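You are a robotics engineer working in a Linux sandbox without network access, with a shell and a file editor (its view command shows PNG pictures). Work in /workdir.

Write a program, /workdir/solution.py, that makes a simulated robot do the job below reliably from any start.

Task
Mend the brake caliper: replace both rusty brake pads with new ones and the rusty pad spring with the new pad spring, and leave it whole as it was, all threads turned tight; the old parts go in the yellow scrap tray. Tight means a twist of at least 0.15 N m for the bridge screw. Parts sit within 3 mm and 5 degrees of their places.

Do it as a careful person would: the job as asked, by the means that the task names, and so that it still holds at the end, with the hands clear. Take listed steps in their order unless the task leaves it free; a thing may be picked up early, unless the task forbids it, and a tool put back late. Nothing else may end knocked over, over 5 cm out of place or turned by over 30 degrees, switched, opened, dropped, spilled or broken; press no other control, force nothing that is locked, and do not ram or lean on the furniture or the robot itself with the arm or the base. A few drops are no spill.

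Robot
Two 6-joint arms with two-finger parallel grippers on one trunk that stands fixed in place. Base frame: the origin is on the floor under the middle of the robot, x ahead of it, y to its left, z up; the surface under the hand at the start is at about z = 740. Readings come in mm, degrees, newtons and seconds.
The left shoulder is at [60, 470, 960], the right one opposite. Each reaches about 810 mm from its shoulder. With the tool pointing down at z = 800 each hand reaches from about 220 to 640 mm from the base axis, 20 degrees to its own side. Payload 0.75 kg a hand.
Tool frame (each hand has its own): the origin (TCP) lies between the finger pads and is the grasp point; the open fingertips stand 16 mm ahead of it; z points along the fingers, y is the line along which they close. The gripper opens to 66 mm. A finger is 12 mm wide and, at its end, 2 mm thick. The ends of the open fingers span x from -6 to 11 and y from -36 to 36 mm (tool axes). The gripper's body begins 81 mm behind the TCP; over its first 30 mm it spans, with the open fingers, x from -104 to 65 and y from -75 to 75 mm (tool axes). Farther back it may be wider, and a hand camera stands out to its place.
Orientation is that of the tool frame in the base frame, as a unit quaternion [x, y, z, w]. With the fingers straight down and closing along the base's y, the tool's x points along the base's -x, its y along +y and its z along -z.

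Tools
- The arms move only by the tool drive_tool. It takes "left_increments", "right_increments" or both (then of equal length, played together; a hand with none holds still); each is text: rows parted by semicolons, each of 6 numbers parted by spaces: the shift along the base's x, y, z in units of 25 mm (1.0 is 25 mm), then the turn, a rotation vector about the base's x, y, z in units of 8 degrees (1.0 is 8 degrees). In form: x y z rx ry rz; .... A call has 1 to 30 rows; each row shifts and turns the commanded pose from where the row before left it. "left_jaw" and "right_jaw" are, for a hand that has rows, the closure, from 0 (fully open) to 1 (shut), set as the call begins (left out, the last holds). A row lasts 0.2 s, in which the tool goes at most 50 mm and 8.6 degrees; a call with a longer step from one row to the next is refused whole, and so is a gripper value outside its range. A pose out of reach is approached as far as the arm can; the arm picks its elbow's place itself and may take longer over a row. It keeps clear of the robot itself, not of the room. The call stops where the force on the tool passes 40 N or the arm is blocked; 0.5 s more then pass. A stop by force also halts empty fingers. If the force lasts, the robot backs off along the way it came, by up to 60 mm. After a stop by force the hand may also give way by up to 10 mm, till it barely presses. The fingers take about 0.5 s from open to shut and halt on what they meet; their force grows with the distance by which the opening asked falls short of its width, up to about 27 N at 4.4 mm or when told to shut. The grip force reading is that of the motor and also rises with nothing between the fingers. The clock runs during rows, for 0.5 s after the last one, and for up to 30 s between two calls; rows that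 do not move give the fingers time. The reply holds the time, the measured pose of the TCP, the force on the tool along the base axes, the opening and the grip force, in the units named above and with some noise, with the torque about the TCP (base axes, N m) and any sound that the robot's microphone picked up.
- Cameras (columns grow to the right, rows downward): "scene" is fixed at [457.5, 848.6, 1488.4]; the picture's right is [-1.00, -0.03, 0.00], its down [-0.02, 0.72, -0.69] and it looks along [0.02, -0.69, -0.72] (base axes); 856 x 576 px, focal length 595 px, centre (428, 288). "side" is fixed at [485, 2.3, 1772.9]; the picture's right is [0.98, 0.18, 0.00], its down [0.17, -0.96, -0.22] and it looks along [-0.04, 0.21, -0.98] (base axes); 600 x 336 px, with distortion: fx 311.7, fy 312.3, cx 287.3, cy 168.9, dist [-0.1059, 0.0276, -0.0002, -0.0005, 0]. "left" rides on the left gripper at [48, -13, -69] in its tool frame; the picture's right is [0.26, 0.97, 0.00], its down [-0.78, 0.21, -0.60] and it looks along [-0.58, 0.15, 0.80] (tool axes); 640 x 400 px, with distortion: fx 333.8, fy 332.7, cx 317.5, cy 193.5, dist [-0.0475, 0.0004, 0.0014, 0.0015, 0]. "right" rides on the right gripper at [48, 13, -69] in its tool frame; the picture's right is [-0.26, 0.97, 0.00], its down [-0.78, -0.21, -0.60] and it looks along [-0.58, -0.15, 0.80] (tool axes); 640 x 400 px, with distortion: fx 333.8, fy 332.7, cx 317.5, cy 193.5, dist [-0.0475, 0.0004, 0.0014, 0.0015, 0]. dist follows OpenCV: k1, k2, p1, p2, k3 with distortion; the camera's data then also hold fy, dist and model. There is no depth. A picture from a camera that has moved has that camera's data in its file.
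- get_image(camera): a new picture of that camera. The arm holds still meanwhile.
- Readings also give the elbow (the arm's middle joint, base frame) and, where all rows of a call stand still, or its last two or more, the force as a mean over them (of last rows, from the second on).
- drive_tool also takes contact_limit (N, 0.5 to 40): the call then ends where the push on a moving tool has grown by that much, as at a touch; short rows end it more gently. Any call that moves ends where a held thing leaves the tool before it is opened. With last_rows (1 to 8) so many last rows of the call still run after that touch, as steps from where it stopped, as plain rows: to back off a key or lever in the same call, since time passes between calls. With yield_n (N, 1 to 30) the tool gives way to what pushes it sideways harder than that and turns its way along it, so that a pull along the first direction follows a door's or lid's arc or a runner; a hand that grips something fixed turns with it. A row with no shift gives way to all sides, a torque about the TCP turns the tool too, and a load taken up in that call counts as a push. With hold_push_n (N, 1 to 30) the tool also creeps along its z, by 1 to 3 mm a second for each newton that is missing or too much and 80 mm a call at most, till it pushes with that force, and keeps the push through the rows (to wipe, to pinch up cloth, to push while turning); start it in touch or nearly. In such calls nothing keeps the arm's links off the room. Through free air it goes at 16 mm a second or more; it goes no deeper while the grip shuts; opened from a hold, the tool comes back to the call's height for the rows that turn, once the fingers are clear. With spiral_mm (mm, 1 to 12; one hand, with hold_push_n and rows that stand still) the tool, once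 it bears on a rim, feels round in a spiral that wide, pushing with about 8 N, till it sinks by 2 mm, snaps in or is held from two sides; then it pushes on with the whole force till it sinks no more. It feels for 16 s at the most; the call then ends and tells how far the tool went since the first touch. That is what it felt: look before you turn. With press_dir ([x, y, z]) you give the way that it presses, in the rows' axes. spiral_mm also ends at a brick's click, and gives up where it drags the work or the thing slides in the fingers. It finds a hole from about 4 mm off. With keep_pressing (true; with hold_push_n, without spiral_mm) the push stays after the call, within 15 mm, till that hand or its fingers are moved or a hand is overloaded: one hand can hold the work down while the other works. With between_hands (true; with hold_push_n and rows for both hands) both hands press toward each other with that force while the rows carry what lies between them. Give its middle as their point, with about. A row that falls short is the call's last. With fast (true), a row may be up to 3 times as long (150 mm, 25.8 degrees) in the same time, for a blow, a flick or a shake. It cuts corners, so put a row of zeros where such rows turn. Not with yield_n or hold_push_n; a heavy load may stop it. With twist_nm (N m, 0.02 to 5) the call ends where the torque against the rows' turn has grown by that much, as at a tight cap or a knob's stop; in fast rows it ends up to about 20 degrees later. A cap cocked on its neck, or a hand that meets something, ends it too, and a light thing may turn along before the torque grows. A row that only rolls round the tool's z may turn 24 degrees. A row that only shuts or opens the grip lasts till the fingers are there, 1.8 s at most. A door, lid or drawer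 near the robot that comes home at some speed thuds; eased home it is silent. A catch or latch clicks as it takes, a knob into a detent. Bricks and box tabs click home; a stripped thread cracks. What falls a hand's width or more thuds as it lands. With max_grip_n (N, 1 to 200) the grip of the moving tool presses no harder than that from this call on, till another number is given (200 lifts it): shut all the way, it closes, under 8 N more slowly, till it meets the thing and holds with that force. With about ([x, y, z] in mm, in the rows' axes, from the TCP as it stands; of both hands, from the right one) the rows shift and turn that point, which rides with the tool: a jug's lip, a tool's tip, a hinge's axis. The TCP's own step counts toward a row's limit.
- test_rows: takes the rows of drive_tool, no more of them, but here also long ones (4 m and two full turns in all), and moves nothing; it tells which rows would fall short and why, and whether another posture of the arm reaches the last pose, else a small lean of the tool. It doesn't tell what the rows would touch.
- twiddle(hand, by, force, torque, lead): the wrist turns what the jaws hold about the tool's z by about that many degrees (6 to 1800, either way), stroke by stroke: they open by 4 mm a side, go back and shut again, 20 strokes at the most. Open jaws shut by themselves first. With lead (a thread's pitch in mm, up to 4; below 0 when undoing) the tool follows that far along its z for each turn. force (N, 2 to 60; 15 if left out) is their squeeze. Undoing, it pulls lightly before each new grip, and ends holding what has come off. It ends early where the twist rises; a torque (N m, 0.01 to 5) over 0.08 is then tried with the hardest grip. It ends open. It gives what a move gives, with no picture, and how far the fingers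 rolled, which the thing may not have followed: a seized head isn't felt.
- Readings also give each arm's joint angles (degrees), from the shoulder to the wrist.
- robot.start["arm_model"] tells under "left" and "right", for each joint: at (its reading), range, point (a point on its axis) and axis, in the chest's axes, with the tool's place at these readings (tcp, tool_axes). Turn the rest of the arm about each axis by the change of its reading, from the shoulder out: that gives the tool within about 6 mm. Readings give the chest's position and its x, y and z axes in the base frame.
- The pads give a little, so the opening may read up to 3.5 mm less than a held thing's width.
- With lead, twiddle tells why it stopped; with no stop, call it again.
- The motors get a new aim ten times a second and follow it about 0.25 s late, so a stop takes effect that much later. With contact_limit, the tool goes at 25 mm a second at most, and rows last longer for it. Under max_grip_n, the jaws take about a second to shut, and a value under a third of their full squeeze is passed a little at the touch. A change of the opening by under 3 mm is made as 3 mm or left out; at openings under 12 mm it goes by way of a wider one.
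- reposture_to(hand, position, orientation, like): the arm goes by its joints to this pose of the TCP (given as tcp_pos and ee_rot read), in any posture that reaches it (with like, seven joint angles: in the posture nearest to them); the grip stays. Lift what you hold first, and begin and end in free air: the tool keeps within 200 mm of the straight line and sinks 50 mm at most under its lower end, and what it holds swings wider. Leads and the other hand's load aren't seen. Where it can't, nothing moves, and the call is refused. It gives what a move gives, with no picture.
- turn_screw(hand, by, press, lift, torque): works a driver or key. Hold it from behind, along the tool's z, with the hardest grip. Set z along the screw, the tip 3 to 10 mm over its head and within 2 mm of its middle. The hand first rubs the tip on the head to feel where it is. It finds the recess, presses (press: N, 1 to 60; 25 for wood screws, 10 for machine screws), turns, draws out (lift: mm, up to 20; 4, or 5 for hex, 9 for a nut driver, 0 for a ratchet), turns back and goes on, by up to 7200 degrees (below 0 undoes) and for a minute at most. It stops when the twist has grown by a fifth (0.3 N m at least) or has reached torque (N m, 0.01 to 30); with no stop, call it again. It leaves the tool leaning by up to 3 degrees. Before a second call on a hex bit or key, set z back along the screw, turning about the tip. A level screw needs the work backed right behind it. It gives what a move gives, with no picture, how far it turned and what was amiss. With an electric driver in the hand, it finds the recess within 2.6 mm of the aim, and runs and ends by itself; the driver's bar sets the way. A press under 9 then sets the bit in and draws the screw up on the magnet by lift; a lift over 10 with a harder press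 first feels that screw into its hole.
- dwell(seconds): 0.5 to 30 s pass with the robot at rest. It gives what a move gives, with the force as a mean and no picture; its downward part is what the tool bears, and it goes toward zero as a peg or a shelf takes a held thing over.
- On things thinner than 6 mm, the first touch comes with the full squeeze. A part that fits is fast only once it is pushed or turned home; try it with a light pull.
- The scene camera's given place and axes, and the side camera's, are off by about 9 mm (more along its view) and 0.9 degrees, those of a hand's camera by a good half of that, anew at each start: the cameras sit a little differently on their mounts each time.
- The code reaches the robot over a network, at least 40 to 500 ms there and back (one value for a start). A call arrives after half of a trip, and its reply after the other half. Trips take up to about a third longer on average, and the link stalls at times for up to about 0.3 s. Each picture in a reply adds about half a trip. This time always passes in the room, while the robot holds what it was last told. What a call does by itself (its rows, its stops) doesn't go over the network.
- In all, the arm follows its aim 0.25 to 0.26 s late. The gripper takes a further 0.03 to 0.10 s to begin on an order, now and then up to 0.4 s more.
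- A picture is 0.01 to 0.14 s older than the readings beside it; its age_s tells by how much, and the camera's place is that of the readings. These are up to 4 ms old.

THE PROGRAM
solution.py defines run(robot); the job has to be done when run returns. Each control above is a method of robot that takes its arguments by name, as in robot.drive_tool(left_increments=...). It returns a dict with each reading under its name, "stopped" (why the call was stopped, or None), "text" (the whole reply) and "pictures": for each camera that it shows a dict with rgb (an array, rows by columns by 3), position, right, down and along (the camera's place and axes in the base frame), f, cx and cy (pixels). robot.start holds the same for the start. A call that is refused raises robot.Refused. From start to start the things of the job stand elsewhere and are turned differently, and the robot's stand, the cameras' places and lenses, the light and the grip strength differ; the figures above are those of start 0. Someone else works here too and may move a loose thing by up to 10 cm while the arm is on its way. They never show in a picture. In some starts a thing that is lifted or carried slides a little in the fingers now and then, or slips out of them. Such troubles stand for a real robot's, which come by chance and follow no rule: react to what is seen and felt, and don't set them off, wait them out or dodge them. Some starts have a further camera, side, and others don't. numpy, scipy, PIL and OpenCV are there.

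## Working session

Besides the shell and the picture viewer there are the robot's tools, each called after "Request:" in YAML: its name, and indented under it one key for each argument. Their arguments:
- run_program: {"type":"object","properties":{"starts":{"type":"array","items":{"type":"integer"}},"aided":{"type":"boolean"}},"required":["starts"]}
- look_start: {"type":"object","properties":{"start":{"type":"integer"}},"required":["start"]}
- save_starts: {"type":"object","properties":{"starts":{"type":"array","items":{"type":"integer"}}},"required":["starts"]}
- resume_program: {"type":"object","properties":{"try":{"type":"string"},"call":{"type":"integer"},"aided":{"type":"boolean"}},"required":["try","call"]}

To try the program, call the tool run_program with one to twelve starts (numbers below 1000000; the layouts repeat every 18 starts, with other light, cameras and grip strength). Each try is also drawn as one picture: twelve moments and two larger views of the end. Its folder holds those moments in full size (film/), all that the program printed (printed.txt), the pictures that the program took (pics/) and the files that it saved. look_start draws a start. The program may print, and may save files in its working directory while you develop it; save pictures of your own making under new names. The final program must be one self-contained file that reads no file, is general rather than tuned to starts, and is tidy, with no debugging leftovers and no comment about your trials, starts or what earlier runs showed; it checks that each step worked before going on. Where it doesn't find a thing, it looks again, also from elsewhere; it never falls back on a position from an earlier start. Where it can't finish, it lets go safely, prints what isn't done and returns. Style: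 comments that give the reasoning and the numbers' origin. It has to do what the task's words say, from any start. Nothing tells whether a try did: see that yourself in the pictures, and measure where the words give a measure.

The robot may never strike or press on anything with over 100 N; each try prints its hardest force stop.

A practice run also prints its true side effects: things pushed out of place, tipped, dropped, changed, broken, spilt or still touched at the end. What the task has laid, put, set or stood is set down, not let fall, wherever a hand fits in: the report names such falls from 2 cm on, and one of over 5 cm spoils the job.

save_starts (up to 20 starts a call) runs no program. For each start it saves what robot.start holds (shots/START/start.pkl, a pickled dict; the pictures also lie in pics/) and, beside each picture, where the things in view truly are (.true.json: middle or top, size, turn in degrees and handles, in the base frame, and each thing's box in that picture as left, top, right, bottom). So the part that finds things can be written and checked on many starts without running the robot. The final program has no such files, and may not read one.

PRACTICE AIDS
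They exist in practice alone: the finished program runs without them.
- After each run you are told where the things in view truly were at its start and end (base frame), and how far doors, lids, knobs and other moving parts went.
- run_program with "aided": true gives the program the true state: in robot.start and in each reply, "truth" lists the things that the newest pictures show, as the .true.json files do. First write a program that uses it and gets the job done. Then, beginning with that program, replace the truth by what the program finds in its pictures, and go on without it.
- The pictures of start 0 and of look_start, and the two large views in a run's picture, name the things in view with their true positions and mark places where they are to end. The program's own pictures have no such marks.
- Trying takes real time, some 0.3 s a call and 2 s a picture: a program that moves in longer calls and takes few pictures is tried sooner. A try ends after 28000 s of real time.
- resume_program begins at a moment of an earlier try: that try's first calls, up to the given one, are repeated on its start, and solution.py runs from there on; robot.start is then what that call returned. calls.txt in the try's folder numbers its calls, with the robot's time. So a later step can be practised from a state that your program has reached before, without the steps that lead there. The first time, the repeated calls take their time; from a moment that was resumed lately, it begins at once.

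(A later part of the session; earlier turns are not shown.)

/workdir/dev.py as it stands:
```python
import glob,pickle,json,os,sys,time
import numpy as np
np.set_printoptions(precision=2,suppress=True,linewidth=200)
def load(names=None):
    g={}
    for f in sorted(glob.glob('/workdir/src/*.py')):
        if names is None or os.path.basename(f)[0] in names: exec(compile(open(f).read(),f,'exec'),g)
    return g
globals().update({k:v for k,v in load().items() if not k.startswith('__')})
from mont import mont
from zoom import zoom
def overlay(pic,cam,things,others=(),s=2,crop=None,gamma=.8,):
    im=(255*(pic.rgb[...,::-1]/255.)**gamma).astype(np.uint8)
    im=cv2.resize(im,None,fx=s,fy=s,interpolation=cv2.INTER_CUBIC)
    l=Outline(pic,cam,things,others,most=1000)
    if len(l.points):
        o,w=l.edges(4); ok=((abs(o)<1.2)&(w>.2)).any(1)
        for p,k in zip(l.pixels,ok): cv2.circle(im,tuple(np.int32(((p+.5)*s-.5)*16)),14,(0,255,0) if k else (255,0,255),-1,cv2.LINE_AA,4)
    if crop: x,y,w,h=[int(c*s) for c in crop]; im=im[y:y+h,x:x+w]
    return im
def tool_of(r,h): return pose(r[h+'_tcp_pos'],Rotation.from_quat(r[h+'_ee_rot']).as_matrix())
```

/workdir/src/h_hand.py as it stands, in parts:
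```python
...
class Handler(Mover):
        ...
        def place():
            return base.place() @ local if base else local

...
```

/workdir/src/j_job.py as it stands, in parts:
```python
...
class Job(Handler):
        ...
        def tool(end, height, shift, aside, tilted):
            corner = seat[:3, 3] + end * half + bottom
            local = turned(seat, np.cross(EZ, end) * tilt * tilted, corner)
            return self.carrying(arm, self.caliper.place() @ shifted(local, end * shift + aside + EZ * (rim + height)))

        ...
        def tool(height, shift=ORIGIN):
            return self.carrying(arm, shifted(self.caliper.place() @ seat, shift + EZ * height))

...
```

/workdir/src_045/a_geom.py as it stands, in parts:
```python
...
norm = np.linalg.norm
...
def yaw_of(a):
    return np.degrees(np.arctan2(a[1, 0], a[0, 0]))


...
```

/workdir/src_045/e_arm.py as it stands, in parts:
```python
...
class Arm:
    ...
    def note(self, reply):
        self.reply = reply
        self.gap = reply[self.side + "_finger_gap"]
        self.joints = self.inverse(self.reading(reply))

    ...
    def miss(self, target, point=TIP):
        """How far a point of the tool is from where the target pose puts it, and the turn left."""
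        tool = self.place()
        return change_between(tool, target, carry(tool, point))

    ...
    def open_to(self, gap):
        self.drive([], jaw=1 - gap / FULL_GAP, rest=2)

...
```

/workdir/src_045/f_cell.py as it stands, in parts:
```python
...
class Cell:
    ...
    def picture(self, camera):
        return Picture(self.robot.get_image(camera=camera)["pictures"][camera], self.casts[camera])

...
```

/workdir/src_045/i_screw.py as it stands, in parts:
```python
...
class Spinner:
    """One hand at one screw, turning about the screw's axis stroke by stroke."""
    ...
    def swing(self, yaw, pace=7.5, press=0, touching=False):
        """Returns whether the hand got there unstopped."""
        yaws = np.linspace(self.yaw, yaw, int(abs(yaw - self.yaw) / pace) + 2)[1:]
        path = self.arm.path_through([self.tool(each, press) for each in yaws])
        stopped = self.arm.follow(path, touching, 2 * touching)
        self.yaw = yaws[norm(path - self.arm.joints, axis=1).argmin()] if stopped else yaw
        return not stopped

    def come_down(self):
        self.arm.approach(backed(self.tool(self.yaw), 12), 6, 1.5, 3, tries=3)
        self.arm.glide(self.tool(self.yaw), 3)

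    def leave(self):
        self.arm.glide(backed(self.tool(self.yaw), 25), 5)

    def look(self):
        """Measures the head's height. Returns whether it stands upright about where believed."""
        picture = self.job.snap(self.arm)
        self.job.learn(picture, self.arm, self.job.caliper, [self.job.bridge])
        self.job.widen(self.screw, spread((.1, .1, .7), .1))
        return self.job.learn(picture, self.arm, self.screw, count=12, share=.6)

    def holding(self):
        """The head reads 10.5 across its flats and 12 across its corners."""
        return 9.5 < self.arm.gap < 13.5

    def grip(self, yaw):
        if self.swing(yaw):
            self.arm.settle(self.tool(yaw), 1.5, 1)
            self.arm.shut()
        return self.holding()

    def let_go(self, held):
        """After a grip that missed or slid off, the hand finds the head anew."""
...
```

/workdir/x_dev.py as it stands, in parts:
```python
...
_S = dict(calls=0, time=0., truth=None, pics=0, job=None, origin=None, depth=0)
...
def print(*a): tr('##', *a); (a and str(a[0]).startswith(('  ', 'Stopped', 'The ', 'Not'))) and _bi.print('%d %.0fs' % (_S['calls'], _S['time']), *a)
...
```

```bash
cd /workdir; grep -n CHECKPOINT runs/046_start110/trace.txt; python3 - <<E
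import pickle
s=pickle.load(open('runs/046_start110/start.pkl','rb'))
t=s['truth']; t=t['things'] if isinstance(t,dict) else t
for x in t:
    if 'screw' in x['name'] or 'key' in x['name']: print(x)
f=pickle.load(open('runs/046_start110/fits.pkl','rb'))
last=None
for r in f['fits']:
    ts=[(round(x['centre'][1]),x['centre'][2],x['yaw']) for x in r['truth'] or [] if x['name']=='bridge screw']
    if ts!=last: print(r['call'],ts)
    last=ts
E
cat bd.sh; cat tw.py | head -40
```

```text
2:   0     0 CHECKPOINT 0
38:  85   205 CHECKPOINT 1
92: 203   465 CHECKPOINT 2
191: 413   831 CHECKPOINT 3
209: 443   891 CHECKPOINT 4
231: 475   948 CHECKPOINT 5
253: 506   998 CHECKPOINT 6
275: 538  1057 CHECKPOINT 7
323: 619  1197 CHECKPOINT 8
369: 695  1336 CHECKPOINT 9
410: 769  1479 CHECKPOINT 10
432: 801  1534 CHECKPOINT 11
446: 823  1568 CHECKPOINT 12
460: 854  1620 CHECKPOINT 13
520:1045  1997 CHECKPOINT 14
{'name': 'bridge screw', 'centre': [475.0, 106.0, 843.0], 'size': [13.0, 13.0, 33.0], 'yaw': -90.0, 'tilt': 0, 'foot_top_z': [827.0, 860.0]}
{'name': 'bridge screw', 'centre': [475.0, -6.0, 843.0], 'size': [13.0, 13.0, 33.0], 'yaw': -90.0, 'tilt': 0, 'foot_top_z': [827.0, 860.0]}
{'name': 'green t-handle hex key', 'centre': [320.0, -264.0, 800.0], 'size': [76.0, 18.0, 112.0], 'yaw': -180.0, 'tilt': 0, 'foot_top_z': [744.0, 856.0]}
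0 []
8 [(106, 843.0, -90.0), (-6, 843.0, -90.0)]
121 [(106, 845.0, -79.0), (-6, 843.0, -90.0)]
136 [(106, 846.0, -120.0), (-6, 843.0, -90.0)]
147 [(106, 847.0, -160.0), (-6, 843.0, -90.0)]
160 [(106, 848.0, 156.0), (-6, 843.0, -90.0)]
169 [(106, 849.0, 113.0), (-6, 843.0, -90.0)]
178 [(106, 850.0, 75.0), (-6, 843.0, -90.0)]
196 [(106, 851.0, 12.0), (-6, 843.0, -90.0)]
210 [(106, 851.0, 6.0), (-6, 843.0, -90.0)]
253 [(106, 851.0, 6.0), (-6, 845.0, -41.0)]
282 [(106, 851.0, 6.0), (-6, 846.0, -3.0)]
309 [(106, 851.0, 6.0), (-6, 847.0, -45.0)]
333 [(106, 851.0, 6.0), (-6, 849.0, -64.0)]
353 [(106, 851.0, 6.0), (-6, 850.0, -96.0)]
375 [(106, 851.0, 6.0), (-6, 851.0, -122.0)]
403 [(106, 851.0, 6.0), (-6, 851.0, -128.0)]
420 [(106, 851.0, 6.0), (-6, 851.0, -121.0)]
432 [(107, 880.0, 7.0), (-4, 868.0, -118.0)]
435 [(200, 780.0, 6.0), (88, 777.0, -118.0)]
446 [(202, 757.0, 7.0), (89, 757.0, -118.0)]
786 [(200, 778.0, 7.0), (88, 778.0, -117.0)]
789 [(123, 916.0, 8.0), (11, 914.0, -117.0)]
792 [(107, 871.0, 8.0), (-5, 870.0, -117.0)]
799 [(106, 851.0, 8.0), (-8, 855.0, -116.0)]
817 [(106, 851.0, 6.0), (-8, 855.0, -116.0)]
822 [(106, 851.0, 5.0), (-8, 855.0, -116.0)]
842 [(106, 851.0, 5.0), (-6, 851.0, -112.0)]
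853 [(106, 851.0, 5.0), (-6, 851.0, -115.0)]
878 [(106, 850.0, 60.0), (-6, 851.0, -115.0)]
888 [(106, 849.0, 103.0), (-6, 851.0, -115.0)]
898 [(106, 848.0, 141.0), (-6, 851.0, -115.0)]
912 [(106, 847.0, -178.0), (-6, 851.0, -115.0)]
922 [(106, 845.0, -124.0), (-6, 851.0, -115.0)]
932 [(106, 844.0, -84.0), (-6, 851.0, -115.0)]
969 [(106, 843.0, 1.0), (-6, 851.0, -115.0)]
1052 [(106, 843.0, -6.0), (-6, 851.0, -115.0)]
1079 [(106, 843.0, -6.0), (-6, 850.0, -92.0)]
1104 [(106, 843.0, -6.0), (-6, 849.0, -81.0)]
1129 [(106, 843.0, -6.0), (-6, 847.0, -49.0)]
1146 [(106, 843.0, -6.0), (-6, 846.0, -29.0)]
1165 [(106, 843.0, -6.0), (-6, 845.0, -19.0)]
1191 [(106, 843.0, -6.0), (-6, 844.0, 21.0)]
1240 [(106, 843.0, -6.0), (-6, 843.0, -128.0)]
#!/bin/sh
# bd.sh ["run/ckNN run/ckNN ..."|-] [STOP_AFTER]
cd /workdir; cat src/*.py x_dev.py $X > solution.py
if [ -n "$1" ] && [ "$1" != "-" ]; then echo "RESUME = ['/workdir/runs/%s.pkl' % p for p in '$1'.split()]" >> solution.py
  for p in $1; do k=$(echo $p | sed 's/.*ck0*//'); echo $p $(grep "CHECKPOINT ${k:-0}\$" runs/${p%/*}/trace.txt | awk '{print $1}'); done; fi
[ -n "$2" ] && echo "STOP_AFTER = $2" >> solution.py
python3 -c "import ast;ast.parse(open('solution.py').read())"
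import sys,pickle
from dev import *
run=sys.argv[1];st=pickle.load(open('runs/%s/start.pkl'%run,'rb'))
class R: start=st
A={s:Arm(R,s) for s in('left','right')};seq=[];n=0
for e in pickle.load(open('runs/%s/fits.pkl'%run,'rb'))['drv']:
    if e['call']<int(sys.argv[2]): continue
    if e['touching'] and 0<len(e['aims'])<=5 and not e['held']: seq.append((-A[e['side']].forward(e['q'])[:3,2]@e['M'],e['gap'],(e['aim']-e['q'])[5]))
    elif seq:
        s=np.array(seq);seq=[]
        if len(s)==6 and s[0,1]>20: print(e['call'],'idle %.2f lag %.2f'%(s[:,0].mean(),s[:,2].mean()),end=' ')
        elif len(s)==12:
            print(*['%d/%d/%d'%(round(m*100),round(l*10),round(g*10-100)) for m,g,l in s]);n+=1
            if n>=int(sys.argv[3]): break
```

```bash
cd /workdir; cat > x_tw.py <<'E'

def _yaw(job, screw):
    job.picture('scene'); p = screw.place()[:3, 3]
    t = min((t for t in _S['truth'] if t['name'] == 'bridge screw'), key=lambda t: norm(np.array(t['centre'][:2]) - p[:2]))
    return t['yaw']
def _scan(job, s, first, last, n, grip=True):
    arm = s.arm; s.flats = 0; s.swing(first - np.sign(last - first) * 4); s.swing(first)
    if grip: s.grip(first)
    out = []
    for y in np.linspace(first, last, n + 1)[1:]:
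        s.swing(y, 3.1, touching=True); m = -arm.place()[:3, 2] @ arm.reply[arm.side + '_moment']
        out.append('%d' % round(100 * m) + (':%d:%d' % (_yaw(job, s.screw), round(10 * arm.gap - 100)) if grip else ''))
        if arm.gap < 9: break
    print('  ', 'grip' if grip else 'idle', first, last, ' '.join(out), 'F', arm.reply[arm.side + '_gripper_force']); s.let_go(not grip or s.holding())
def _exp(job):
    for screw in job.screws:
        s = Spinner(job, screw); s.come_down(); s.look(); print('   start', _yaw(job, screw), s.arm.side, s.lean)
        m = s.middle
        _scan(job, s, m + 30, m - 30, 6, False); _scan(job, s, m + 30, m - 30, 15)
        _scan(job, s, m - 30, m + 30, 6, False); _scan(job, s, m - 30, m + 30, 15)
        for k in range(3): _scan(job, s, m + 40, m - 40, 16)
        if s.lean == 0:
            s.swing(m)
            for torque in (.2, .5):
                r = job.robot.twiddle(hand=s.arm.side, by=120, force=60, torque=torque)
                print('  ', ' '.join(l for l in r['text'].split('\n') if not l.startswith(('chest', 'left_', 'right_', 'time'))), _yaw(job, screw))
            s.arm.note(r); s.arm.aim = s.arm.joints + s.arm.sag; s.arm.adrift = True; s.arm.open_to(24)
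        s.leave()
Job.steps = lambda self: (_S.update(k=1), [('exp', lambda: _exp(self))])[1]
E
X=x_tw.py ./bd.sh "046_start110/ck01"
```

```text
046_start110/ck01 85
```

Request:
resume_program:
  try: "046_start110"
  call: 85
  aided: true

```text
start 110: the program ran to its end; ended at 557 s after 252 calls; force stops 0; side effects: none; picture: runs/047_start110/film.png
truly, at the start (base frame, mm): new brake pad middle [498.0, -210.0, 776.0], turned -90.0 degrees; new brake pad middle [552.0, -210.0, 776.0], turned -90.0 degrees; new pad spring middle [699.0, -261.0, 746.0], turned -103.0 degrees; pad bridge middle [475.0, 50.0, 844.0], turned -90.0 degrees; bridge screw middle [475.0, 106.0, 843.0], turned -90.0 degrees; bridge screw middle [475.0, -6.0, 843.0], turned -90.0 degrees; rusty brake pad middle [456.0, 50.0, 816.0], turned -90.0 degrees; rusty brake pad middle [493.0, 50.0, 816.0], turned 90.0 degrees; rusty pad spring middle [475.0, 50.0, 836.0], turned -90.0 degrees; scrap top [485.0, 330.0, 744.0], turned -88.0 degrees; green t-handle hex key middle [320.0, -264.0, 800.0], turned -180.0 degrees; yellow scrap tray middle [485.0, 330.0, 760.0], turned -88.0 degrees
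truly, at the end (base frame, mm): new brake pad middle [498.0, -210.0, 776.0], turned -90.0 degrees; new brake pad middle [552.0, -210.0, 776.0], turned -90.0 degrees; new pad spring middle [699.0, -261.0, 746.0], turned -103.0 degrees; pad bridge middle [475.0, 50.0, 844.0], turned -90.0 degrees; bridge screw middle [475.0, 106.0, 843.0], turned -101.0 degrees; bridge screw middle [475.0, -6.0, 843.0], turned -90.0 degrees; rusty brake pad middle [456.0, 50.0, 816.0], turned -90.0 degrees; rusty brake pad middle [493.0, 50.0, 816.0], turned 90.0 degrees; rusty pad spring middle [475.0, 50.0, 836.0], turned -90.0 degrees; scrap top [485.0, 330.0, 744.0], turned -88.0 degrees; green t-handle hex key middle [320.0, -264.0, 800.0], turned -180.0 degrees; yellow scrap tray middle [485.0, 330.0, 760.0], turned -88.0 degrees
resume 046_start110/ck01.pkl 4.3
101 242s    start -90.0 left 0
109 256s    idle 30.0 -30.0 7 4 8 1 0 1 F 0.1
145 290s    grip 30.0 -30.0 17:-92:13 10:-92:16 16:-93:19 10:-93:19 9:-94:19 10:-94:19 7:-94:19 5:-94:19 0:-94:16 -1:-94:13 -5:-93:10 -10:-93:7 4:-93:7 10:-93:7 23:-95:7 F 22.8
155 306s    idle -30.0 30.0 -4 -4 -3 1 -3 -4 F 0.1
192 341s    grip -30.0 30.0 1:-95:7 -16:-95:7 -9:-92:7 -12:-88:7 -9:-84:7 -1:-79:7 -6:-75:7 -5:-71:7 -4:-66:7 -9:-62:7 1:-58:7 -1:-54:7 -1:-50:7 -4:-46:7 -5:-42:7 F 22.9
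231 378s    grip 40.0 -40.0 9:-46:19 10:-51:19 10:-56:19 5:-51:7 5:-56:7 4:-61:7 5:-66:7 0:-70:7 -1:-76:7 1:-80:7 13:-84:7 17:-88:7 16:-92:7 21:-96:10 18:-96:13 22:-97:16 F 23.3
269 415s    grip 40.0 -40.0 4:-97:7 12:-97:7 18:-97:10 18:-98:13 19:-98:16 11:-99:19 8:-99:19 12:-99:19 1:-99:19 -2:-99:16 0:-99:13 -12:-99:10 -3:-98:7 11:-98:7 21:-99:10 22:-99:13 F 23.7
307 453s    grip 40.0 -40.0 -3:-99:7 8:-99:7 16:-100:10 18:-100:13 15:-101:16 19:-101:19 14:-101:19 4:-101:19 6:-101:19 7:-101:19 -1:-101:16 -6:-101:13 -7:-101:7 10:-100:7 26:-101:7 15:-101:10 F 22.9
312 476s    fingers rolled: 120.0 strokes: 3 -102.0
314 522s    fingers rolled: 62.0 strokes: 3 stopped: the grip shut on nothing -101.0
316 524s   the left arm cannot reach [479. 106. 897.]; trying again
317 525s   the left arm cannot reach [488. 111. 903.]; trying again
318 526s   the left arm cannot reach [488. 111. 903.]; trying again
319 527s   the left arm cannot reach [488. 111. 903.]; trying again
320 528s   the left arm cannot reach [488. 111. 903.]; trying again
321 530s   the left arm cannot reach [488. 111. 903.]; trying again
322 530s   the left arm cannot reach [487. 111. 903.]; trying again
323 532s   the left arm cannot reach [487. 111. 903.]; trying again
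324 533s   the left arm cannot reach [488. 111. 903.]; trying again
325 534s   the left arm cannot reach [488. 111. 903.]; trying again
326 535s   the left arm cannot reach [488. 111. 903.]; trying again
327 536s   the left arm cannot reach [488. 111. 903.]; trying again
328 537s   the left arm cannot reach [488. 111. 903.]; trying again
329 538s   the left arm cannot reach [488. 110. 903.]; trying again
330 539s   the left arm cannot reach [488. 110. 903.]; trying again
331 540s Stopped, since the left arm cannot reach [488. 110. 903.]. Not done: exp.
332 541s   the left arm cannot reach [488. 110. 903.]
calls 336 pics 84 sim 557s real 233s cpu 22s
```

```bash
cd /workdir; for d in runs/046_*; do echo $d $(grep "shut" $d/trace.txt | awk '{print $NF}' | sort -n | awk '{a[NR]=$1} END{print a[int(NR/2)]}') $(grep spinner $d/trace.txt | head -2 | cut -c12-) $(grep "CHECKPOINT 1$" $d/trace.txt | awk '{print $1}'); done; sed -n 1,60p src/a_geom.py | grep -n "def \|^[A-Z]"; grep -n "def leaning" -A14 src/*.py; grep -n "def screw_shape" -A14 src/c_parts.py
```

```text
runs/046_start100 33 spinner left 0 -160 160 spinner right 20 -55 55 79
runs/046_start101 30 spinner left 25 -60 60 spinner right 0 -160 160 91
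runs/046_start102 33 spinner left 25 -55 55 spinner right 0 -160 160 107
runs/046_start103 33 spinner left 25 -60 60 spinner right 0 -160 160 83
runs/046_start104 33 spinner right 25 -50 50 spinner right 0 -160 160 82
runs/046_start105 33 spinner left 0 -160 160 spinner left 30 -55 55 82
runs/046_start106 33 spinner left 20 -50 50 spinner right 0 -160 160 90
runs/046_start107 33 spinner left 0 -160 160 spinner left 20 -50 50 81
runs/046_start108 33 spinner left 0 -160 160 spinner left 0 -160 160 91
runs/046_start109 28 spinner right 0 -160 160 spinner right 0 -160 160 87
runs/046_start110 23 spinner left 0 -160 160 spinner right 25 -55 55 85
runs/046_start111 33 spinner left 0 -160 160 spinner right 25 -50 50 88
12:EX, EY, EZ = np.eye(3)
13:ORIGIN = np.zeros(3)
21:def turn(vector):
25:def turn_of(matrix):
29:def rot_x(angle):
34:def rot_y(angle):
39:def rot_z(angle):
44:def pose(position=(0, 0, 0), rotation=np.eye(3)):
50:def inv(a):
54:def carry(a, points):
58:def shifted(a, shift):
src/g_move.py:21:def leaning(arm, point, lean, yaw):
src/g_move.py-22-    """The fingertips at a point, the hand leaning back toward its shoulder, then turned about it."""
src/g_move.py-23-    out = unit((point - arm.shoulder) * (1, 1, 0))
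src/g_move.py-24-    axes = turn(np.cross(out, EZ) * lean) @ rot_z(np.degrees(np.arctan2(out[1], out[0]))) @ DOWN
src/g_move.py-25-    return turned(pose(point - axes @ TIP, axes), EZ * yaw, point)
src/g_move.py-26-
src/g_move.py-27-
src/g_move.py-28-def swung(arm, tool):
src/g_move.py-29-    """The held part's corners in the hand's axes, half way and all the way to hanging straight down.
src/g_move.py-30-
src/g_move.py-31-    Between two fingertips, a part that is held by one end may swing at any time."""
src/g_move.py-32-    local, shape = arm.held.on(arm), arm.held.shape
src/g_move.py-33-    (x, _, z), (down_x, _, down_z) = carry(local, shape.middle) - TIP, -tool[2, :3]
src/g_move.py-34-    angle = np.degrees(np.arctan2(z * down_x - x * down_z, x * down_x + z * down_z)) * (np.hypot(x, z) > 15)
src/g_move.py-35-    return np.vstack([carry(turned(local, EY * angle * share, TIP), shape.corners) for share in (.5, 1)])
134:def screw_shape():
135-    """Origin under the head, 13 wide and 8 high; the M8 shank reaches 25 down from there."""
136-    return Shape([Solid(np.vstack([disc(6.5, (0, 7.5)), disc(5.9, [8.1])]), DARK),
137-                  Solid(disc(3.5, (-25, 0), count=4), DARK, .5)])
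138-
139-
140-def spring_shape(paint):
141-    """Origin under its middle. A bent sheet: two flat wings along y and a hump between them."""
142-    solids = [Solid(box((-19, 19), (-8.2, 8.2), (11.8, 12.6)), paint)]
143-    for side in (1, -1):
144-        wall = np.vstack([box((-19, 19), (9.9, 10.7), [0]), box((-19, 19), (7.4, 8.2), [12.6])])
145-        solids += [Solid(points * (1, side, 1), paint) for points in (wall, box((-19, 19), (10.6, 40), (0, .8)))]
146-    return Shape(solids)
```

```bash
cd /workdir; cat > x_tw.py <<'E'

def _yaw(job, screw):
    job.picture('scene'); p = screw.place()[:3, 3]
    t = min((t for t in _S['truth'] if t['name'] == 'bridge screw'), key=lambda t: norm(np.array(t['centre'][:2]) - p[:2]))
    return t['yaw']
def _steps_(job, s, first, last, n, grip):
    arm = s.arm; out = []
    for y in np.linspace(first, last, n + 1)[1:]:
        s.swing(y, 3.1, touching=True); m = -arm.place()[:3, 2] @ arm.reply[arm.side + '_moment']
        out.append((m, s.yaw, arm.gap, (arm.aim - arm.joints)[5], yaw_of(arm.place())))
    return np.array(out)
def _exp(job):
    screw = job.screws[0]
    s = Spinner(job, screw); s.come_down(); s.look(); y0 = _yaw(job, screw); print('   start', y0, s.arm.side, s.lean); s.flats = 0
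    # find the flats
    gaps = []
    for y in range(-30, 30, 10): s.grip(y); gaps.append(s.arm.gap); s.let_go(True)
    print('   gaps', gaps, _yaw(job, screw)); y = -30 + 10 * int(np.argmin(gaps))
    log = []
    s.swing(y + 35); idle = _steps_(job, s, y + 30, y - 20, 25, False); print('   idle %.3f +- %.3f lag %.2f' % (idle[:, 0].mean(), idle[:, 0].std(), idle[:, 3].mean()))
    s.grip(y); print('   hand', yaw_of(s.arm.place()), _yaw(job, screw))
    for k in range(4):
        s.swing(y + 35, 2.5, touching=True); a = _yaw(job, screw)
        r = _steps_(job, s, y + 35, y - 15, 33, True); b = _yaw(job, screw); log.append(r)
        print('  ', a, b, 'hand', r[-1, 4].round(1), s.arm.gap)
    print('   M  ', np.round(100 * np.mean(log, 0)[:, 0]).astype(int)); print('   lag', np.mean(log, 0)[:, 3]); print('   gap', np.mean(log, 0)[:, 2]); print('   yaw', np.mean(log, 0)[:, 4].round().astype(int))
    s.let_go(True); s.leave()
Job.steps = lambda self: (_S.update(k=1), [('exp', lambda: _exp(self))])[1]
E
X=x_tw.py ./bd.sh "046_start100/ck01"
```

```text
046_start100/ck01 79
```

Request:
resume_program:
  try: "046_start100"
  call: 79
  aided: true

```text
start 100: the program ran to its end; ended at 552 s after 232 calls; force stops 0; side effects: none; picture: runs/048_start100/film.png
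truly, at the start (base frame, mm): new brake pad middle [498.0, -210.0, 776.0], turned -90.0 degrees; new brake pad middle [552.0, -210.0, 776.0], turned -90.0 degrees; new pad spring middle [374.0, -112.0, 746.0], turned -60.0 degrees; pad bridge middle [475.0, 50.0, 844.0], turned -90.0 degrees; bridge screw middle [475.0, 106.0, 843.0], turned -90.0 degrees; bridge screw middle [475.0, -6.0, 843.0], turned -90.0 degrees; rusty brake pad middle [456.0, 50.0, 816.0], turned -90.0 degrees; rusty brake pad middle [494.0, 50.0, 816.0], turned 90.0 degrees; rusty pad spring middle [475.0, 50.0, 836.0], turned -90.0 degrees; scrap top [485.0, 330.0, 744.0], turned -88.0 degrees; green t-handle hex key middle [320.0, -264.0, 800.0], turned -180.0 degrees; yellow scrap tray middle [485.0, 330.0, 760.0], turned -88.0 degrees
truly, at the end (base frame, mm): new brake pad middle [498.0, -210.0, 776.0], turned -90.0 degrees; new brake pad middle [552.0, -210.0, 776.0], turned -90.0 degrees; new pad spring middle [374.0, -112.0, 746.0], turned -60.0 degrees; pad bridge middle [475.0, 50.0, 844.0], turned -90.0 degrees; bridge screw middle [475.0, 106.0, 843.0], turned -101.0 degrees; bridge screw middle [475.0, -6.0, 843.0], turned -90.0 degrees; rusty brake pad middle [456.0, 50.0, 816.0], turned -90.0 degrees; rusty brake pad middle [494.0, 50.0, 816.0], turned 90.0 degrees; rusty pad spring middle [475.0, 50.0, 836.0], turned -90.0 degrees; scrap top [485.0, 330.0, 744.0], turned -88.0 degrees; green t-handle hex key middle [320.0, -264.0, 800.0], turned -180.0 degrees; yellow scrap tray middle [485.0, 330.0, 760.0], turned -88.0 degrees
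resume 046_start100/ck01.pkl 3.0
95 248s    start -90.0 left 0
128 290s    gaps [11.2, 10.4, 10.8, 11.6, 12.0, 11.8] -89.0
154 326s    idle 0.018 +- 0.028 lag 0.22
161 333s    hand 118.22837333236153 -89.0
197 383s    -57.0 -101.0 hand 104.9 10.6
233 435s    -58.0 -100.0 hand 105.4 10.6
269 486s    -57.0 -100.0 hand 105.4 10.6
305 538s    -57.0 -100.0 hand 105.3 10.6
305 538s    M   [ 2  4  3  0  6  3  4  3  4  1  5  4  9  5  7  6  8  7  7 11 11 11 15 14 13 21 19 19 20 26 26 24 25]
305 538s    lag [0.2 0.3 0.4 0.4 0.4 0.3 0.3 0.3 0.4 0.3 0.3 0.3 0.4 0.4 0.4 0.5 0.6 0.5 0.6 0.7 0.7 0.8 0.9 1.  1.  1.  1.1 1.3 1.5 1.5 1.5 1.6 1.7]
305 538s    gap [10.4 10.4 10.4 10.4 10.4 10.4 10.4 10.4 10.4 10.4 10.4 10.4 10.4 10.4 10.4 10.4 10.4 10.4 10.4 10.4 10.4 10.4 10.4 10.4 10.4 10.4 10.4 10.5 10.6 10.6 10.6 10.6 10.6]
305 538s    yaw [152 151 149 148 146 145 143 142 140 139 137 136 134 133 131 130 128 127 125 124 122 121 120 118 117 115 114 112 111 110 108 107 105]
308 542s The caliper is mended.
calls 310 pics 14 sim 552s real 185s cpu 7s
```

```bash
cd /workdir; cat > x_tw.py <<'E'

def _yaw(job, screw):
    job.picture('scene'); p = screw.place()[:3, 3]
    t = min((t for t in _S['truth'] if t['name'] == 'bridge screw'), key=lambda t: norm(np.array(t['centre'][:2]) - p[:2]))
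    return t['yaw']
def _loosen(job, s):
    for k in range(4):
        y = _yaw(job, s.screw)
        if y > -72: return y
        s.flats = 0; s.grip(-25); s.swing(-25 + min(60, -55 - y) + 15 * k, 2.5, touching=True); s.let_go(s.holding())
    return _yaw(job, s.screw)
def _exp(job):
    screw = job.screws[1]
    s = Spinner(job, screw); s.come_down(); s.look(); y0 = _yaw(job, screw); print('   start', y0, s.arm.side, s.lean, s.low, s.high)
    lean0 = s.lean
    for lean, flats, pace, press in [(25, 0, 2.5, 0), (25, -.6, 2.5, 0), (25, .6, 2.5, 0), (25, -1.2, 2.5, 0), (25, 1.2, 2.5, 0), (25, 0, 8, 0), (25, 0, 2.5, 8), (25, 0, 2.5, 14),
                                     (20, 0, 2.5, 0), (20, -.6, 2.5, 0), (15, 0, 2.5, 0), (15, -.6, 2.5, 0), (15, 0, 8, 0), (10, 0, 2.5, 0)]:
        s.lean = lean0; a = _loosen(job, s); s.lean = lean; s.flats = flats
        try:
            s.grip(35); g = s.arm.gap; bend = s.arm.joints[2]; m = s.arm.miss(s.tool(35))
            s.swing(-35, pace, press, True)
            print('  ', lean, flats, pace, press, 'from', a, 'to', _yaw(job, screw), 'gap', g, s.arm.gap, 'bend %.0f' % bend, m[:3], s.arm.miss(s.tool(-35))[:3])
        except Trouble as e: print('  ', lean, e)
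        s.lean = lean0; s.let_go(s.holding()); s.swing(0)
    s.leave()
Job.steps = lambda self: (_S.update(k=1), [('exp', lambda: _exp(self))])[1]
E
X=x_tw.py ./bd.sh "046_start110/ck01"
```

```text
046_start110/ck01 85
```

Request:
resume_program:
  try: "046_start110"
  call: 85
  aided: true

```text
start 110: the program ran to its end; ended at 740 s after 340 calls; force stops 0; side effects: none; picture: runs/049_start110/film.png
truly, at the start (base frame, mm): new brake pad middle [498.0, -210.0, 776.0], turned -90.0 degrees; new brake pad middle [552.0, -210.0, 776.0], turned -90.0 degrees; new pad spring middle [699.0, -261.0, 746.0], turned -103.0 degrees; pad bridge middle [475.0, 50.0, 844.0], turned -90.0 degrees; bridge screw middle [475.0, 106.0, 843.0], turned -90.0 degrees; bridge screw middle [475.0, -6.0, 843.0], turned -90.0 degrees; rusty brake pad middle [456.0, 50.0, 816.0], turned -90.0 degrees; rusty brake pad middle [493.0, 50.0, 816.0], turned 90.0 degrees; rusty pad spring middle [475.0, 50.0, 836.0], turned -90.0 degrees; scrap top [485.0, 330.0, 744.0], turned -88.0 degrees; green t-handle hex key middle [320.0, -264.0, 800.0], turned -180.0 degrees; yellow scrap tray middle [485.0, 330.0, 760.0], turned -88.0 degrees
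truly, at the end (base frame, mm): new brake pad middle [498.0, -210.0, 776.0], turned -90.0 degrees; new brake pad middle [552.0, -210.0, 776.0], turned -90.0 degrees; new pad spring middle [699.0, -261.0, 746.0], turned -103.0 degrees; pad bridge middle [475.0, 50.0, 844.0], turned -90.0 degrees; bridge screw middle [475.0, 106.0, 843.0], turned -90.0 degrees; bridge screw middle [475.0, -6.0, 844.0], turned -14.0 degrees; rusty brake pad middle [456.0, 50.0, 816.0], turned -90.0 degrees; rusty brake pad middle [493.0, 50.0, 816.0], turned 90.0 degrees; rusty pad spring middle [475.0, 50.0, 836.0], turned -90.0 degrees; scrap top [485.0, 330.0, 744.0], turned -88.0 degrees; green t-handle hex key middle [320.0, -264.0, 800.0], turned -180.0 degrees; yellow scrap tray middle [485.0, 330.0, 760.0], turned -88.0 degrees
resume 046_start110/ck01.pkl 4.4
96 222s    start -90.0 right 25 -55 55
125 270s    25 0 2.5 0 from -14.0 to -77.0 gap 10.7 10.7 bend 45 [ 0.9 -0.4 -0.4] [ 0.7 -0.1  0.2]
147 299s    25 -0.6 2.5 0 from -46.0 to -89.0 gap 11.9 11.3 bend 46 [ 0.9 -0.   0.6] [1.9 0.3 0.8]
186 359s    25 0.6 2.5 0 from -25.0 to -20.0 gap 0.0 0.0 bend 44 [-1.2 -1.1 -8.3] [-2.9  0.4 -3.5]
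200 380s    25 -1.2 2.5 0 from -20.0 to -82.0 gap 11.9 11.6 bend 45 [0.7 0.1 1.3] [0.5 0.3 1.2]
217 405s    25 1.2 2.5 0 from -41.0 to -96.0 gap 10.7 11.9 bend 44 [0.7 0.  0.6] [ 1.3 -0.1  0.2]
246 450s    25 0 8 0 from -13.0 to -76.0 gap 10.7 10.7 bend 45 [ 0.7 -0.  -0.1] [ 0.5 -0.1  0.3]
262 475s    25 0 2.5 8 from -47.0 to -94.0 gap 10.7 11.9 bend 45 [ 0.7 -0.8  0.5] [-3.  -1.   0.6]
298 529s    25 0 2.5 14 from -15.0 to -76.0 gap 10.7 11.0 bend 45 [ 0.8 -0.1 -0.4] [-1.1 -0.5  1.1]
314 554s    20 0 2.5 0 from -47.0 to -96.0 gap 11.6 11.9 bend 35 [ 0.7 -0.5 -0.2] [-0.4 -0.3 -0.2]
342 602s    20 -0.6 2.5 0 from -13.0 to -77.0 gap 10.7 10.7 bend 36 [ 0.8 -0.9 -0.5] [ 0.  -0.3 -0.4]
356 626s    15 0 2.5 0 from -46.0 to -96.0 gap 11.9 11.9 bend 26 [ 1.1  0.3 -1. ] [-0.9 -0.5 -0.6]
376 661s    15 -0.6 2.5 0 from -40.0 to -86.0 gap 12.2 11.0 bend 26 [0.6 0.4 0.5] [ 0.3 -0.2  0.4]
393 684s    15 0 8 0 from -55.0 to -96.0 gap 10.7 11.9 bend 25 [ 0.8 -1.3 -0.3] [-0.5 -0.4  0.1]
413 720s    10 the right arm cannot reach [476.  -4. 873.]
422 730s The caliper is mended.
calls 424 pics 60 sim 740s real 281s cpu 18s
```

```bash
cd /workdir; cat > x_tw.py <<'E'

def _yaw(job, screw):
    job.picture('scene'); p = screw.place()[:3, 3]
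    t = min((t for t in _S['truth'] if t['name'] == 'bridge screw'), key=lambda t: norm(np.array(t['centre'][:2]) - p[:2]))
    return t['yaw']
def _loosen(job, s):
    for k in range(3):
        y = _yaw(job, s.screw)
        if y > -78: return y
        s.flats = .5; s.grip(y + 102); s.swing(32, 2.5, touching=True); s.let_go(s.holding())
    return _yaw(job, s.screw)
def _exp(job):
    screw = job.screws[1]
    s = Spinner(job, screw); s.come_down(); s.look(); y0 = _yaw(job, screw); print('   start', y0, s.arm.side, s.lean, s.low, s.high)
    lean0 = s.lean
    for lean, flats, pace in [(25, f, 2.5) for f in (-1.8, -1.2, -.6, 0, .6, 1.2, 1.8, 2.4)] + [(15, f, 2.5) for f in (-1.8, -1.2, -.6, 0, .6, 1.2, 1.8, 2.4)] + [(25, .5, 8), (25, .5, 1)]:
        s.lean = lean0; a = _loosen(job, s); s.lean = lean; s.flats = flats
        try:
            s.grip(30); g = s.arm.gap; m = s.arm.miss(s.tool(30))
            s.swing(-15, pace, 0, True); b = _yaw(job, screw)
            print('  ', lean, flats, pace, 'from', a, 'to', b, 'gap', g, s.arm.gap, m[:3], s.arm.miss(s.tool(-15))[:3])
        except Trouble as e: print('  ', lean, e)
        s.lean = lean0; s.let_go(s.holding()); s.swing(0)
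    s.leave()
Job.steps = lambda self: (_S.update(k=1), [('exp', lambda: _exp(self))])[1]
E
X=x_tw.py ./bd.sh "046_start110/ck01"; sed -n '/CHECKPOINT 0/,$p' runs/049_start110/trace.txt | head -0; awk '$1>=147 && $1<=190' runs/049_start110/trace.txt | cut -c1-160
```

```text
046_start110/ck01 85
 147   299 ##    25 -0.6 2.5 0 from -46.0 to -89.0 gap 11.9 11.3 bend 46 [ 0.9 -0.   0.6] [1.9 0.3 0.8]
 147   299  stroke ok gap 11.3 flats -0.6 rise -0.1
 153   306   settle True 1 [ 0.4 -1.2 -0.2  0.1 -0.3 -0.6]
 154   308   shut 11.9 force 24
 155   312  stroke ok gap 10.7 flats 0 rise -0.1
 162   318   settle True 4 [ 0.8 -0.2 -0.9 -0.2  0.5  0.5]
 163   321 REPLY drive_tool stopped in row 4 (right hand): the held thing left the tool; the commanded pose is now the measured one | stopped in row 4 (right ha
 164   321   shut 0.0 force 18
 165   326  stroke MISS gap 0.0 flats 0 rise -0.1
 168   329   learn#4 p15 r caliper ok 233/0.95 d 0.1/0.0 
 168   329   learn#5 p15 r second screw ok 43/1.00 d 0.1/0.0 at [  0.  -56.  103.4] yaw -0 tilt 0 ERR [0.  0.  0.4] yaw -2 tilt 0
 169   331   settle True 0 [ 0.6  0.4 -0.4  0.1  0.1  0.1]
 175   337   settle True 3 [-0.4  0.3  0.4 -0.4 -0.1  0.1]
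 176   339   shut 12.2 force 23
 177   345  stroke ok gap 11.9 flats 0 rise -0.1
 182   349   settle True 2 [ 0.5  0.8 -0.2  0.8  0.5 -0.4]
 183   351   shut 0.0 force 18
 186   359 ##    25 0.6 2.5 0 from -25.0 to -20.0 gap 0.0 0.0 bend 44 [-1.2 -1.1 -8.3] [-2.9  0.4 -3.5]
 186   359  stroke MISS gap 0.0 flats 0.6 rise -0.1
 190   363   learn#6 p19 r caliper ok 204/0.97 d 0.6/0.1 
 190   363   learn#7 p19 r second screw ok 43/1.00 d 0.1/0.0 at [ -0.  -56.  103.6] yaw -0 tilt 0 ERR [-0.   0.  -0.4] yaw -70 tilt 0
```

Request:
resume_program:
  try: "046_start110"
  call: 85
  aided: true

```text
start 110: the program ran to its end; ended at 638 s after 320 calls; force stops 0; side effects: none; picture: runs/050_start110/film.png
truly, at the start (base frame, mm): new brake pad middle [498.0, -210.0, 776.0], turned -90.0 degrees; new brake pad middle [552.0, -210.0, 776.0], turned -90.0 degrees; new pad spring middle [699.0, -261.0, 746.0], turned -103.0 degrees; pad bridge middle [475.0, 50.0, 844.0], turned -90.0 degrees; bridge screw middle [475.0, 106.0, 843.0], turned -90.0 degrees; bridge screw middle [475.0, -6.0, 843.0], turned -90.0 degrees; rusty brake pad middle [456.0, 50.0, 816.0], turned -90.0 degrees; rusty brake pad middle [493.0, 50.0, 816.0], turned 90.0 degrees; rusty pad spring middle [475.0, 50.0, 836.0], turned -90.0 degrees; scrap top [485.0, 330.0, 744.0], turned -88.0 degrees; green t-handle hex key middle [320.0, -264.0, 800.0], turned -180.0 degrees; yellow scrap tray middle [485.0, 330.0, 760.0], turned -88.0 degrees
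truly, at the end (base frame, mm): new brake pad middle [498.0, -210.0, 776.0], turned -90.0 degrees; new brake pad middle [552.0, -210.0, 776.0], turned -90.0 degrees; new pad spring middle [699.0, -261.0, 746.0], turned -103.0 degrees; pad bridge middle [475.0, 50.0, 844.0], turned -90.0 degrees; bridge screw middle [475.0, 106.0, 843.0], turned -90.0 degrees; bridge screw middle [475.0, -6.0, 843.0], turned -97.0 degrees; rusty brake pad middle [456.0, 50.0, 816.0], turned -90.0 degrees; rusty brake pad middle [493.0, 50.0, 816.0], turned 90.0 degrees; rusty pad spring middle [475.0, 50.0, 836.0], turned -90.0 degrees; scrap top [485.0, 330.0, 744.0], turned -88.0 degrees; green t-handle hex key middle [320.0, -264.0, 800.0], turned -180.0 degrees; yellow scrap tray middle [485.0, 330.0, 760.0], turned -88.0 degrees
resume 046_start110/ck01.pkl 4.4
96 222s    start -90.0 right 25 -55 55
108 239s    25 -1.8 2.5 from -71.0 to -93.0 gap 11.0 12.2 [1.1 0.4 0.2] [ 0.3 -0.5 -0.3]
128 264s    25 -1.2 2.5 from -73.0 to -96.0 gap 11.0 11.9 [ 0.8 -0.9 -0.2] [ 0.9  0.  -0.4]
142 283s    25 -0.6 2.5 from -72.0 to -96.0 gap 10.7 11.9 [ 1.  -0.3 -1.4] [ 0.2 -0.7 -1.6]
156 303s    25 0 2.5 from -72.0 to -96.0 gap 10.7 11.9 [ 1.3 -0.1  0.2] [ 1.1 -0.1 -0.1]
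170 322s    25 0.6 2.5 from -71.0 to -96.0 gap 10.7 11.9 [ 1.  -0.1  0.4] [ 0.1 -0.8 -0.3]
185 343s    25 1.2 2.5 from -72.0 to -97.0 gap 10.7 0.0 [ 0.9 -1.  -0.3] [-1.5 -1.2 -3.8]
207 371s    25 1.8 2.5 from -71.0 to -95.0 gap 10.4 0.0 [0.9 0.3 0.2] [-1.4 -1.1 -3.2]
229 398s    25 2.4 2.5 from -72.0 to -96.0 gap 10.7 11.9 [0.8 0.5 1.9] [0.6 0.  2.2]
247 422s    15 -1.8 2.5 from -72.0 to -89.0 gap 11.6 12.2 [ 1.  -1.1  0.8] [ 0.6 -0.1  1.3]
265 445s    15 -1.2 2.5 from -72.0 to -95.0 gap 10.7 11.9 [ 0.9 -1.  -0.6] [-0.1 -0.7 -0.9]
283 468s    15 -0.6 2.5 from -72.0 to -96.0 gap 10.7 11.9 [ 0.9 -1.  -0.8] [-0.5 -0.9 -0.6]
301 491s    15 0 2.5 from -72.0 to -96.0 gap 10.7 11.9 [ 0.9 -0.3 -0.2] [ 0.5  0.  -0. ]
316 512s    15 0.6 2.5 from -72.0 to -95.0 gap 10.7 11.9 [ 0.7 -0.7 -0.7] [-0.7 -1.1 -1. ]
333 535s    15 1.2 2.5 from -72.0 to -96.0 gap 10.7 11.9 [ 1.  -0.1  0.1] [ 0.7 -0.   0.5]
348 556s    15 1.8 2.5 from -73.0 to -73.0 gap 0.0 0.0 [-0.3  1.5 -3.8] [-0.7 -0.1 -2.9]
367 579s    15 2.4 2.5 from -73.0 to -73.0 gap 0.0 0.0 [-0.7 -0.2 -2.2] [-0.5 -0.4 -2.7]
380 594s    25 0.5 8 from -73.0 to -96.0 gap 10.7 11.9 [ 0.5 -1.   0.3] [ 0.6 -0.3  0.5]
398 622s    25 0.5 1 from -72.0 to -97.0 gap 10.7 11.9 [ 0.6 -0.5  0.5] [ 0.9 -0.2  0.1]
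402 628s The caliper is mended.
calls 404 pics 60 sim 638s real 258s cpu 18s
```

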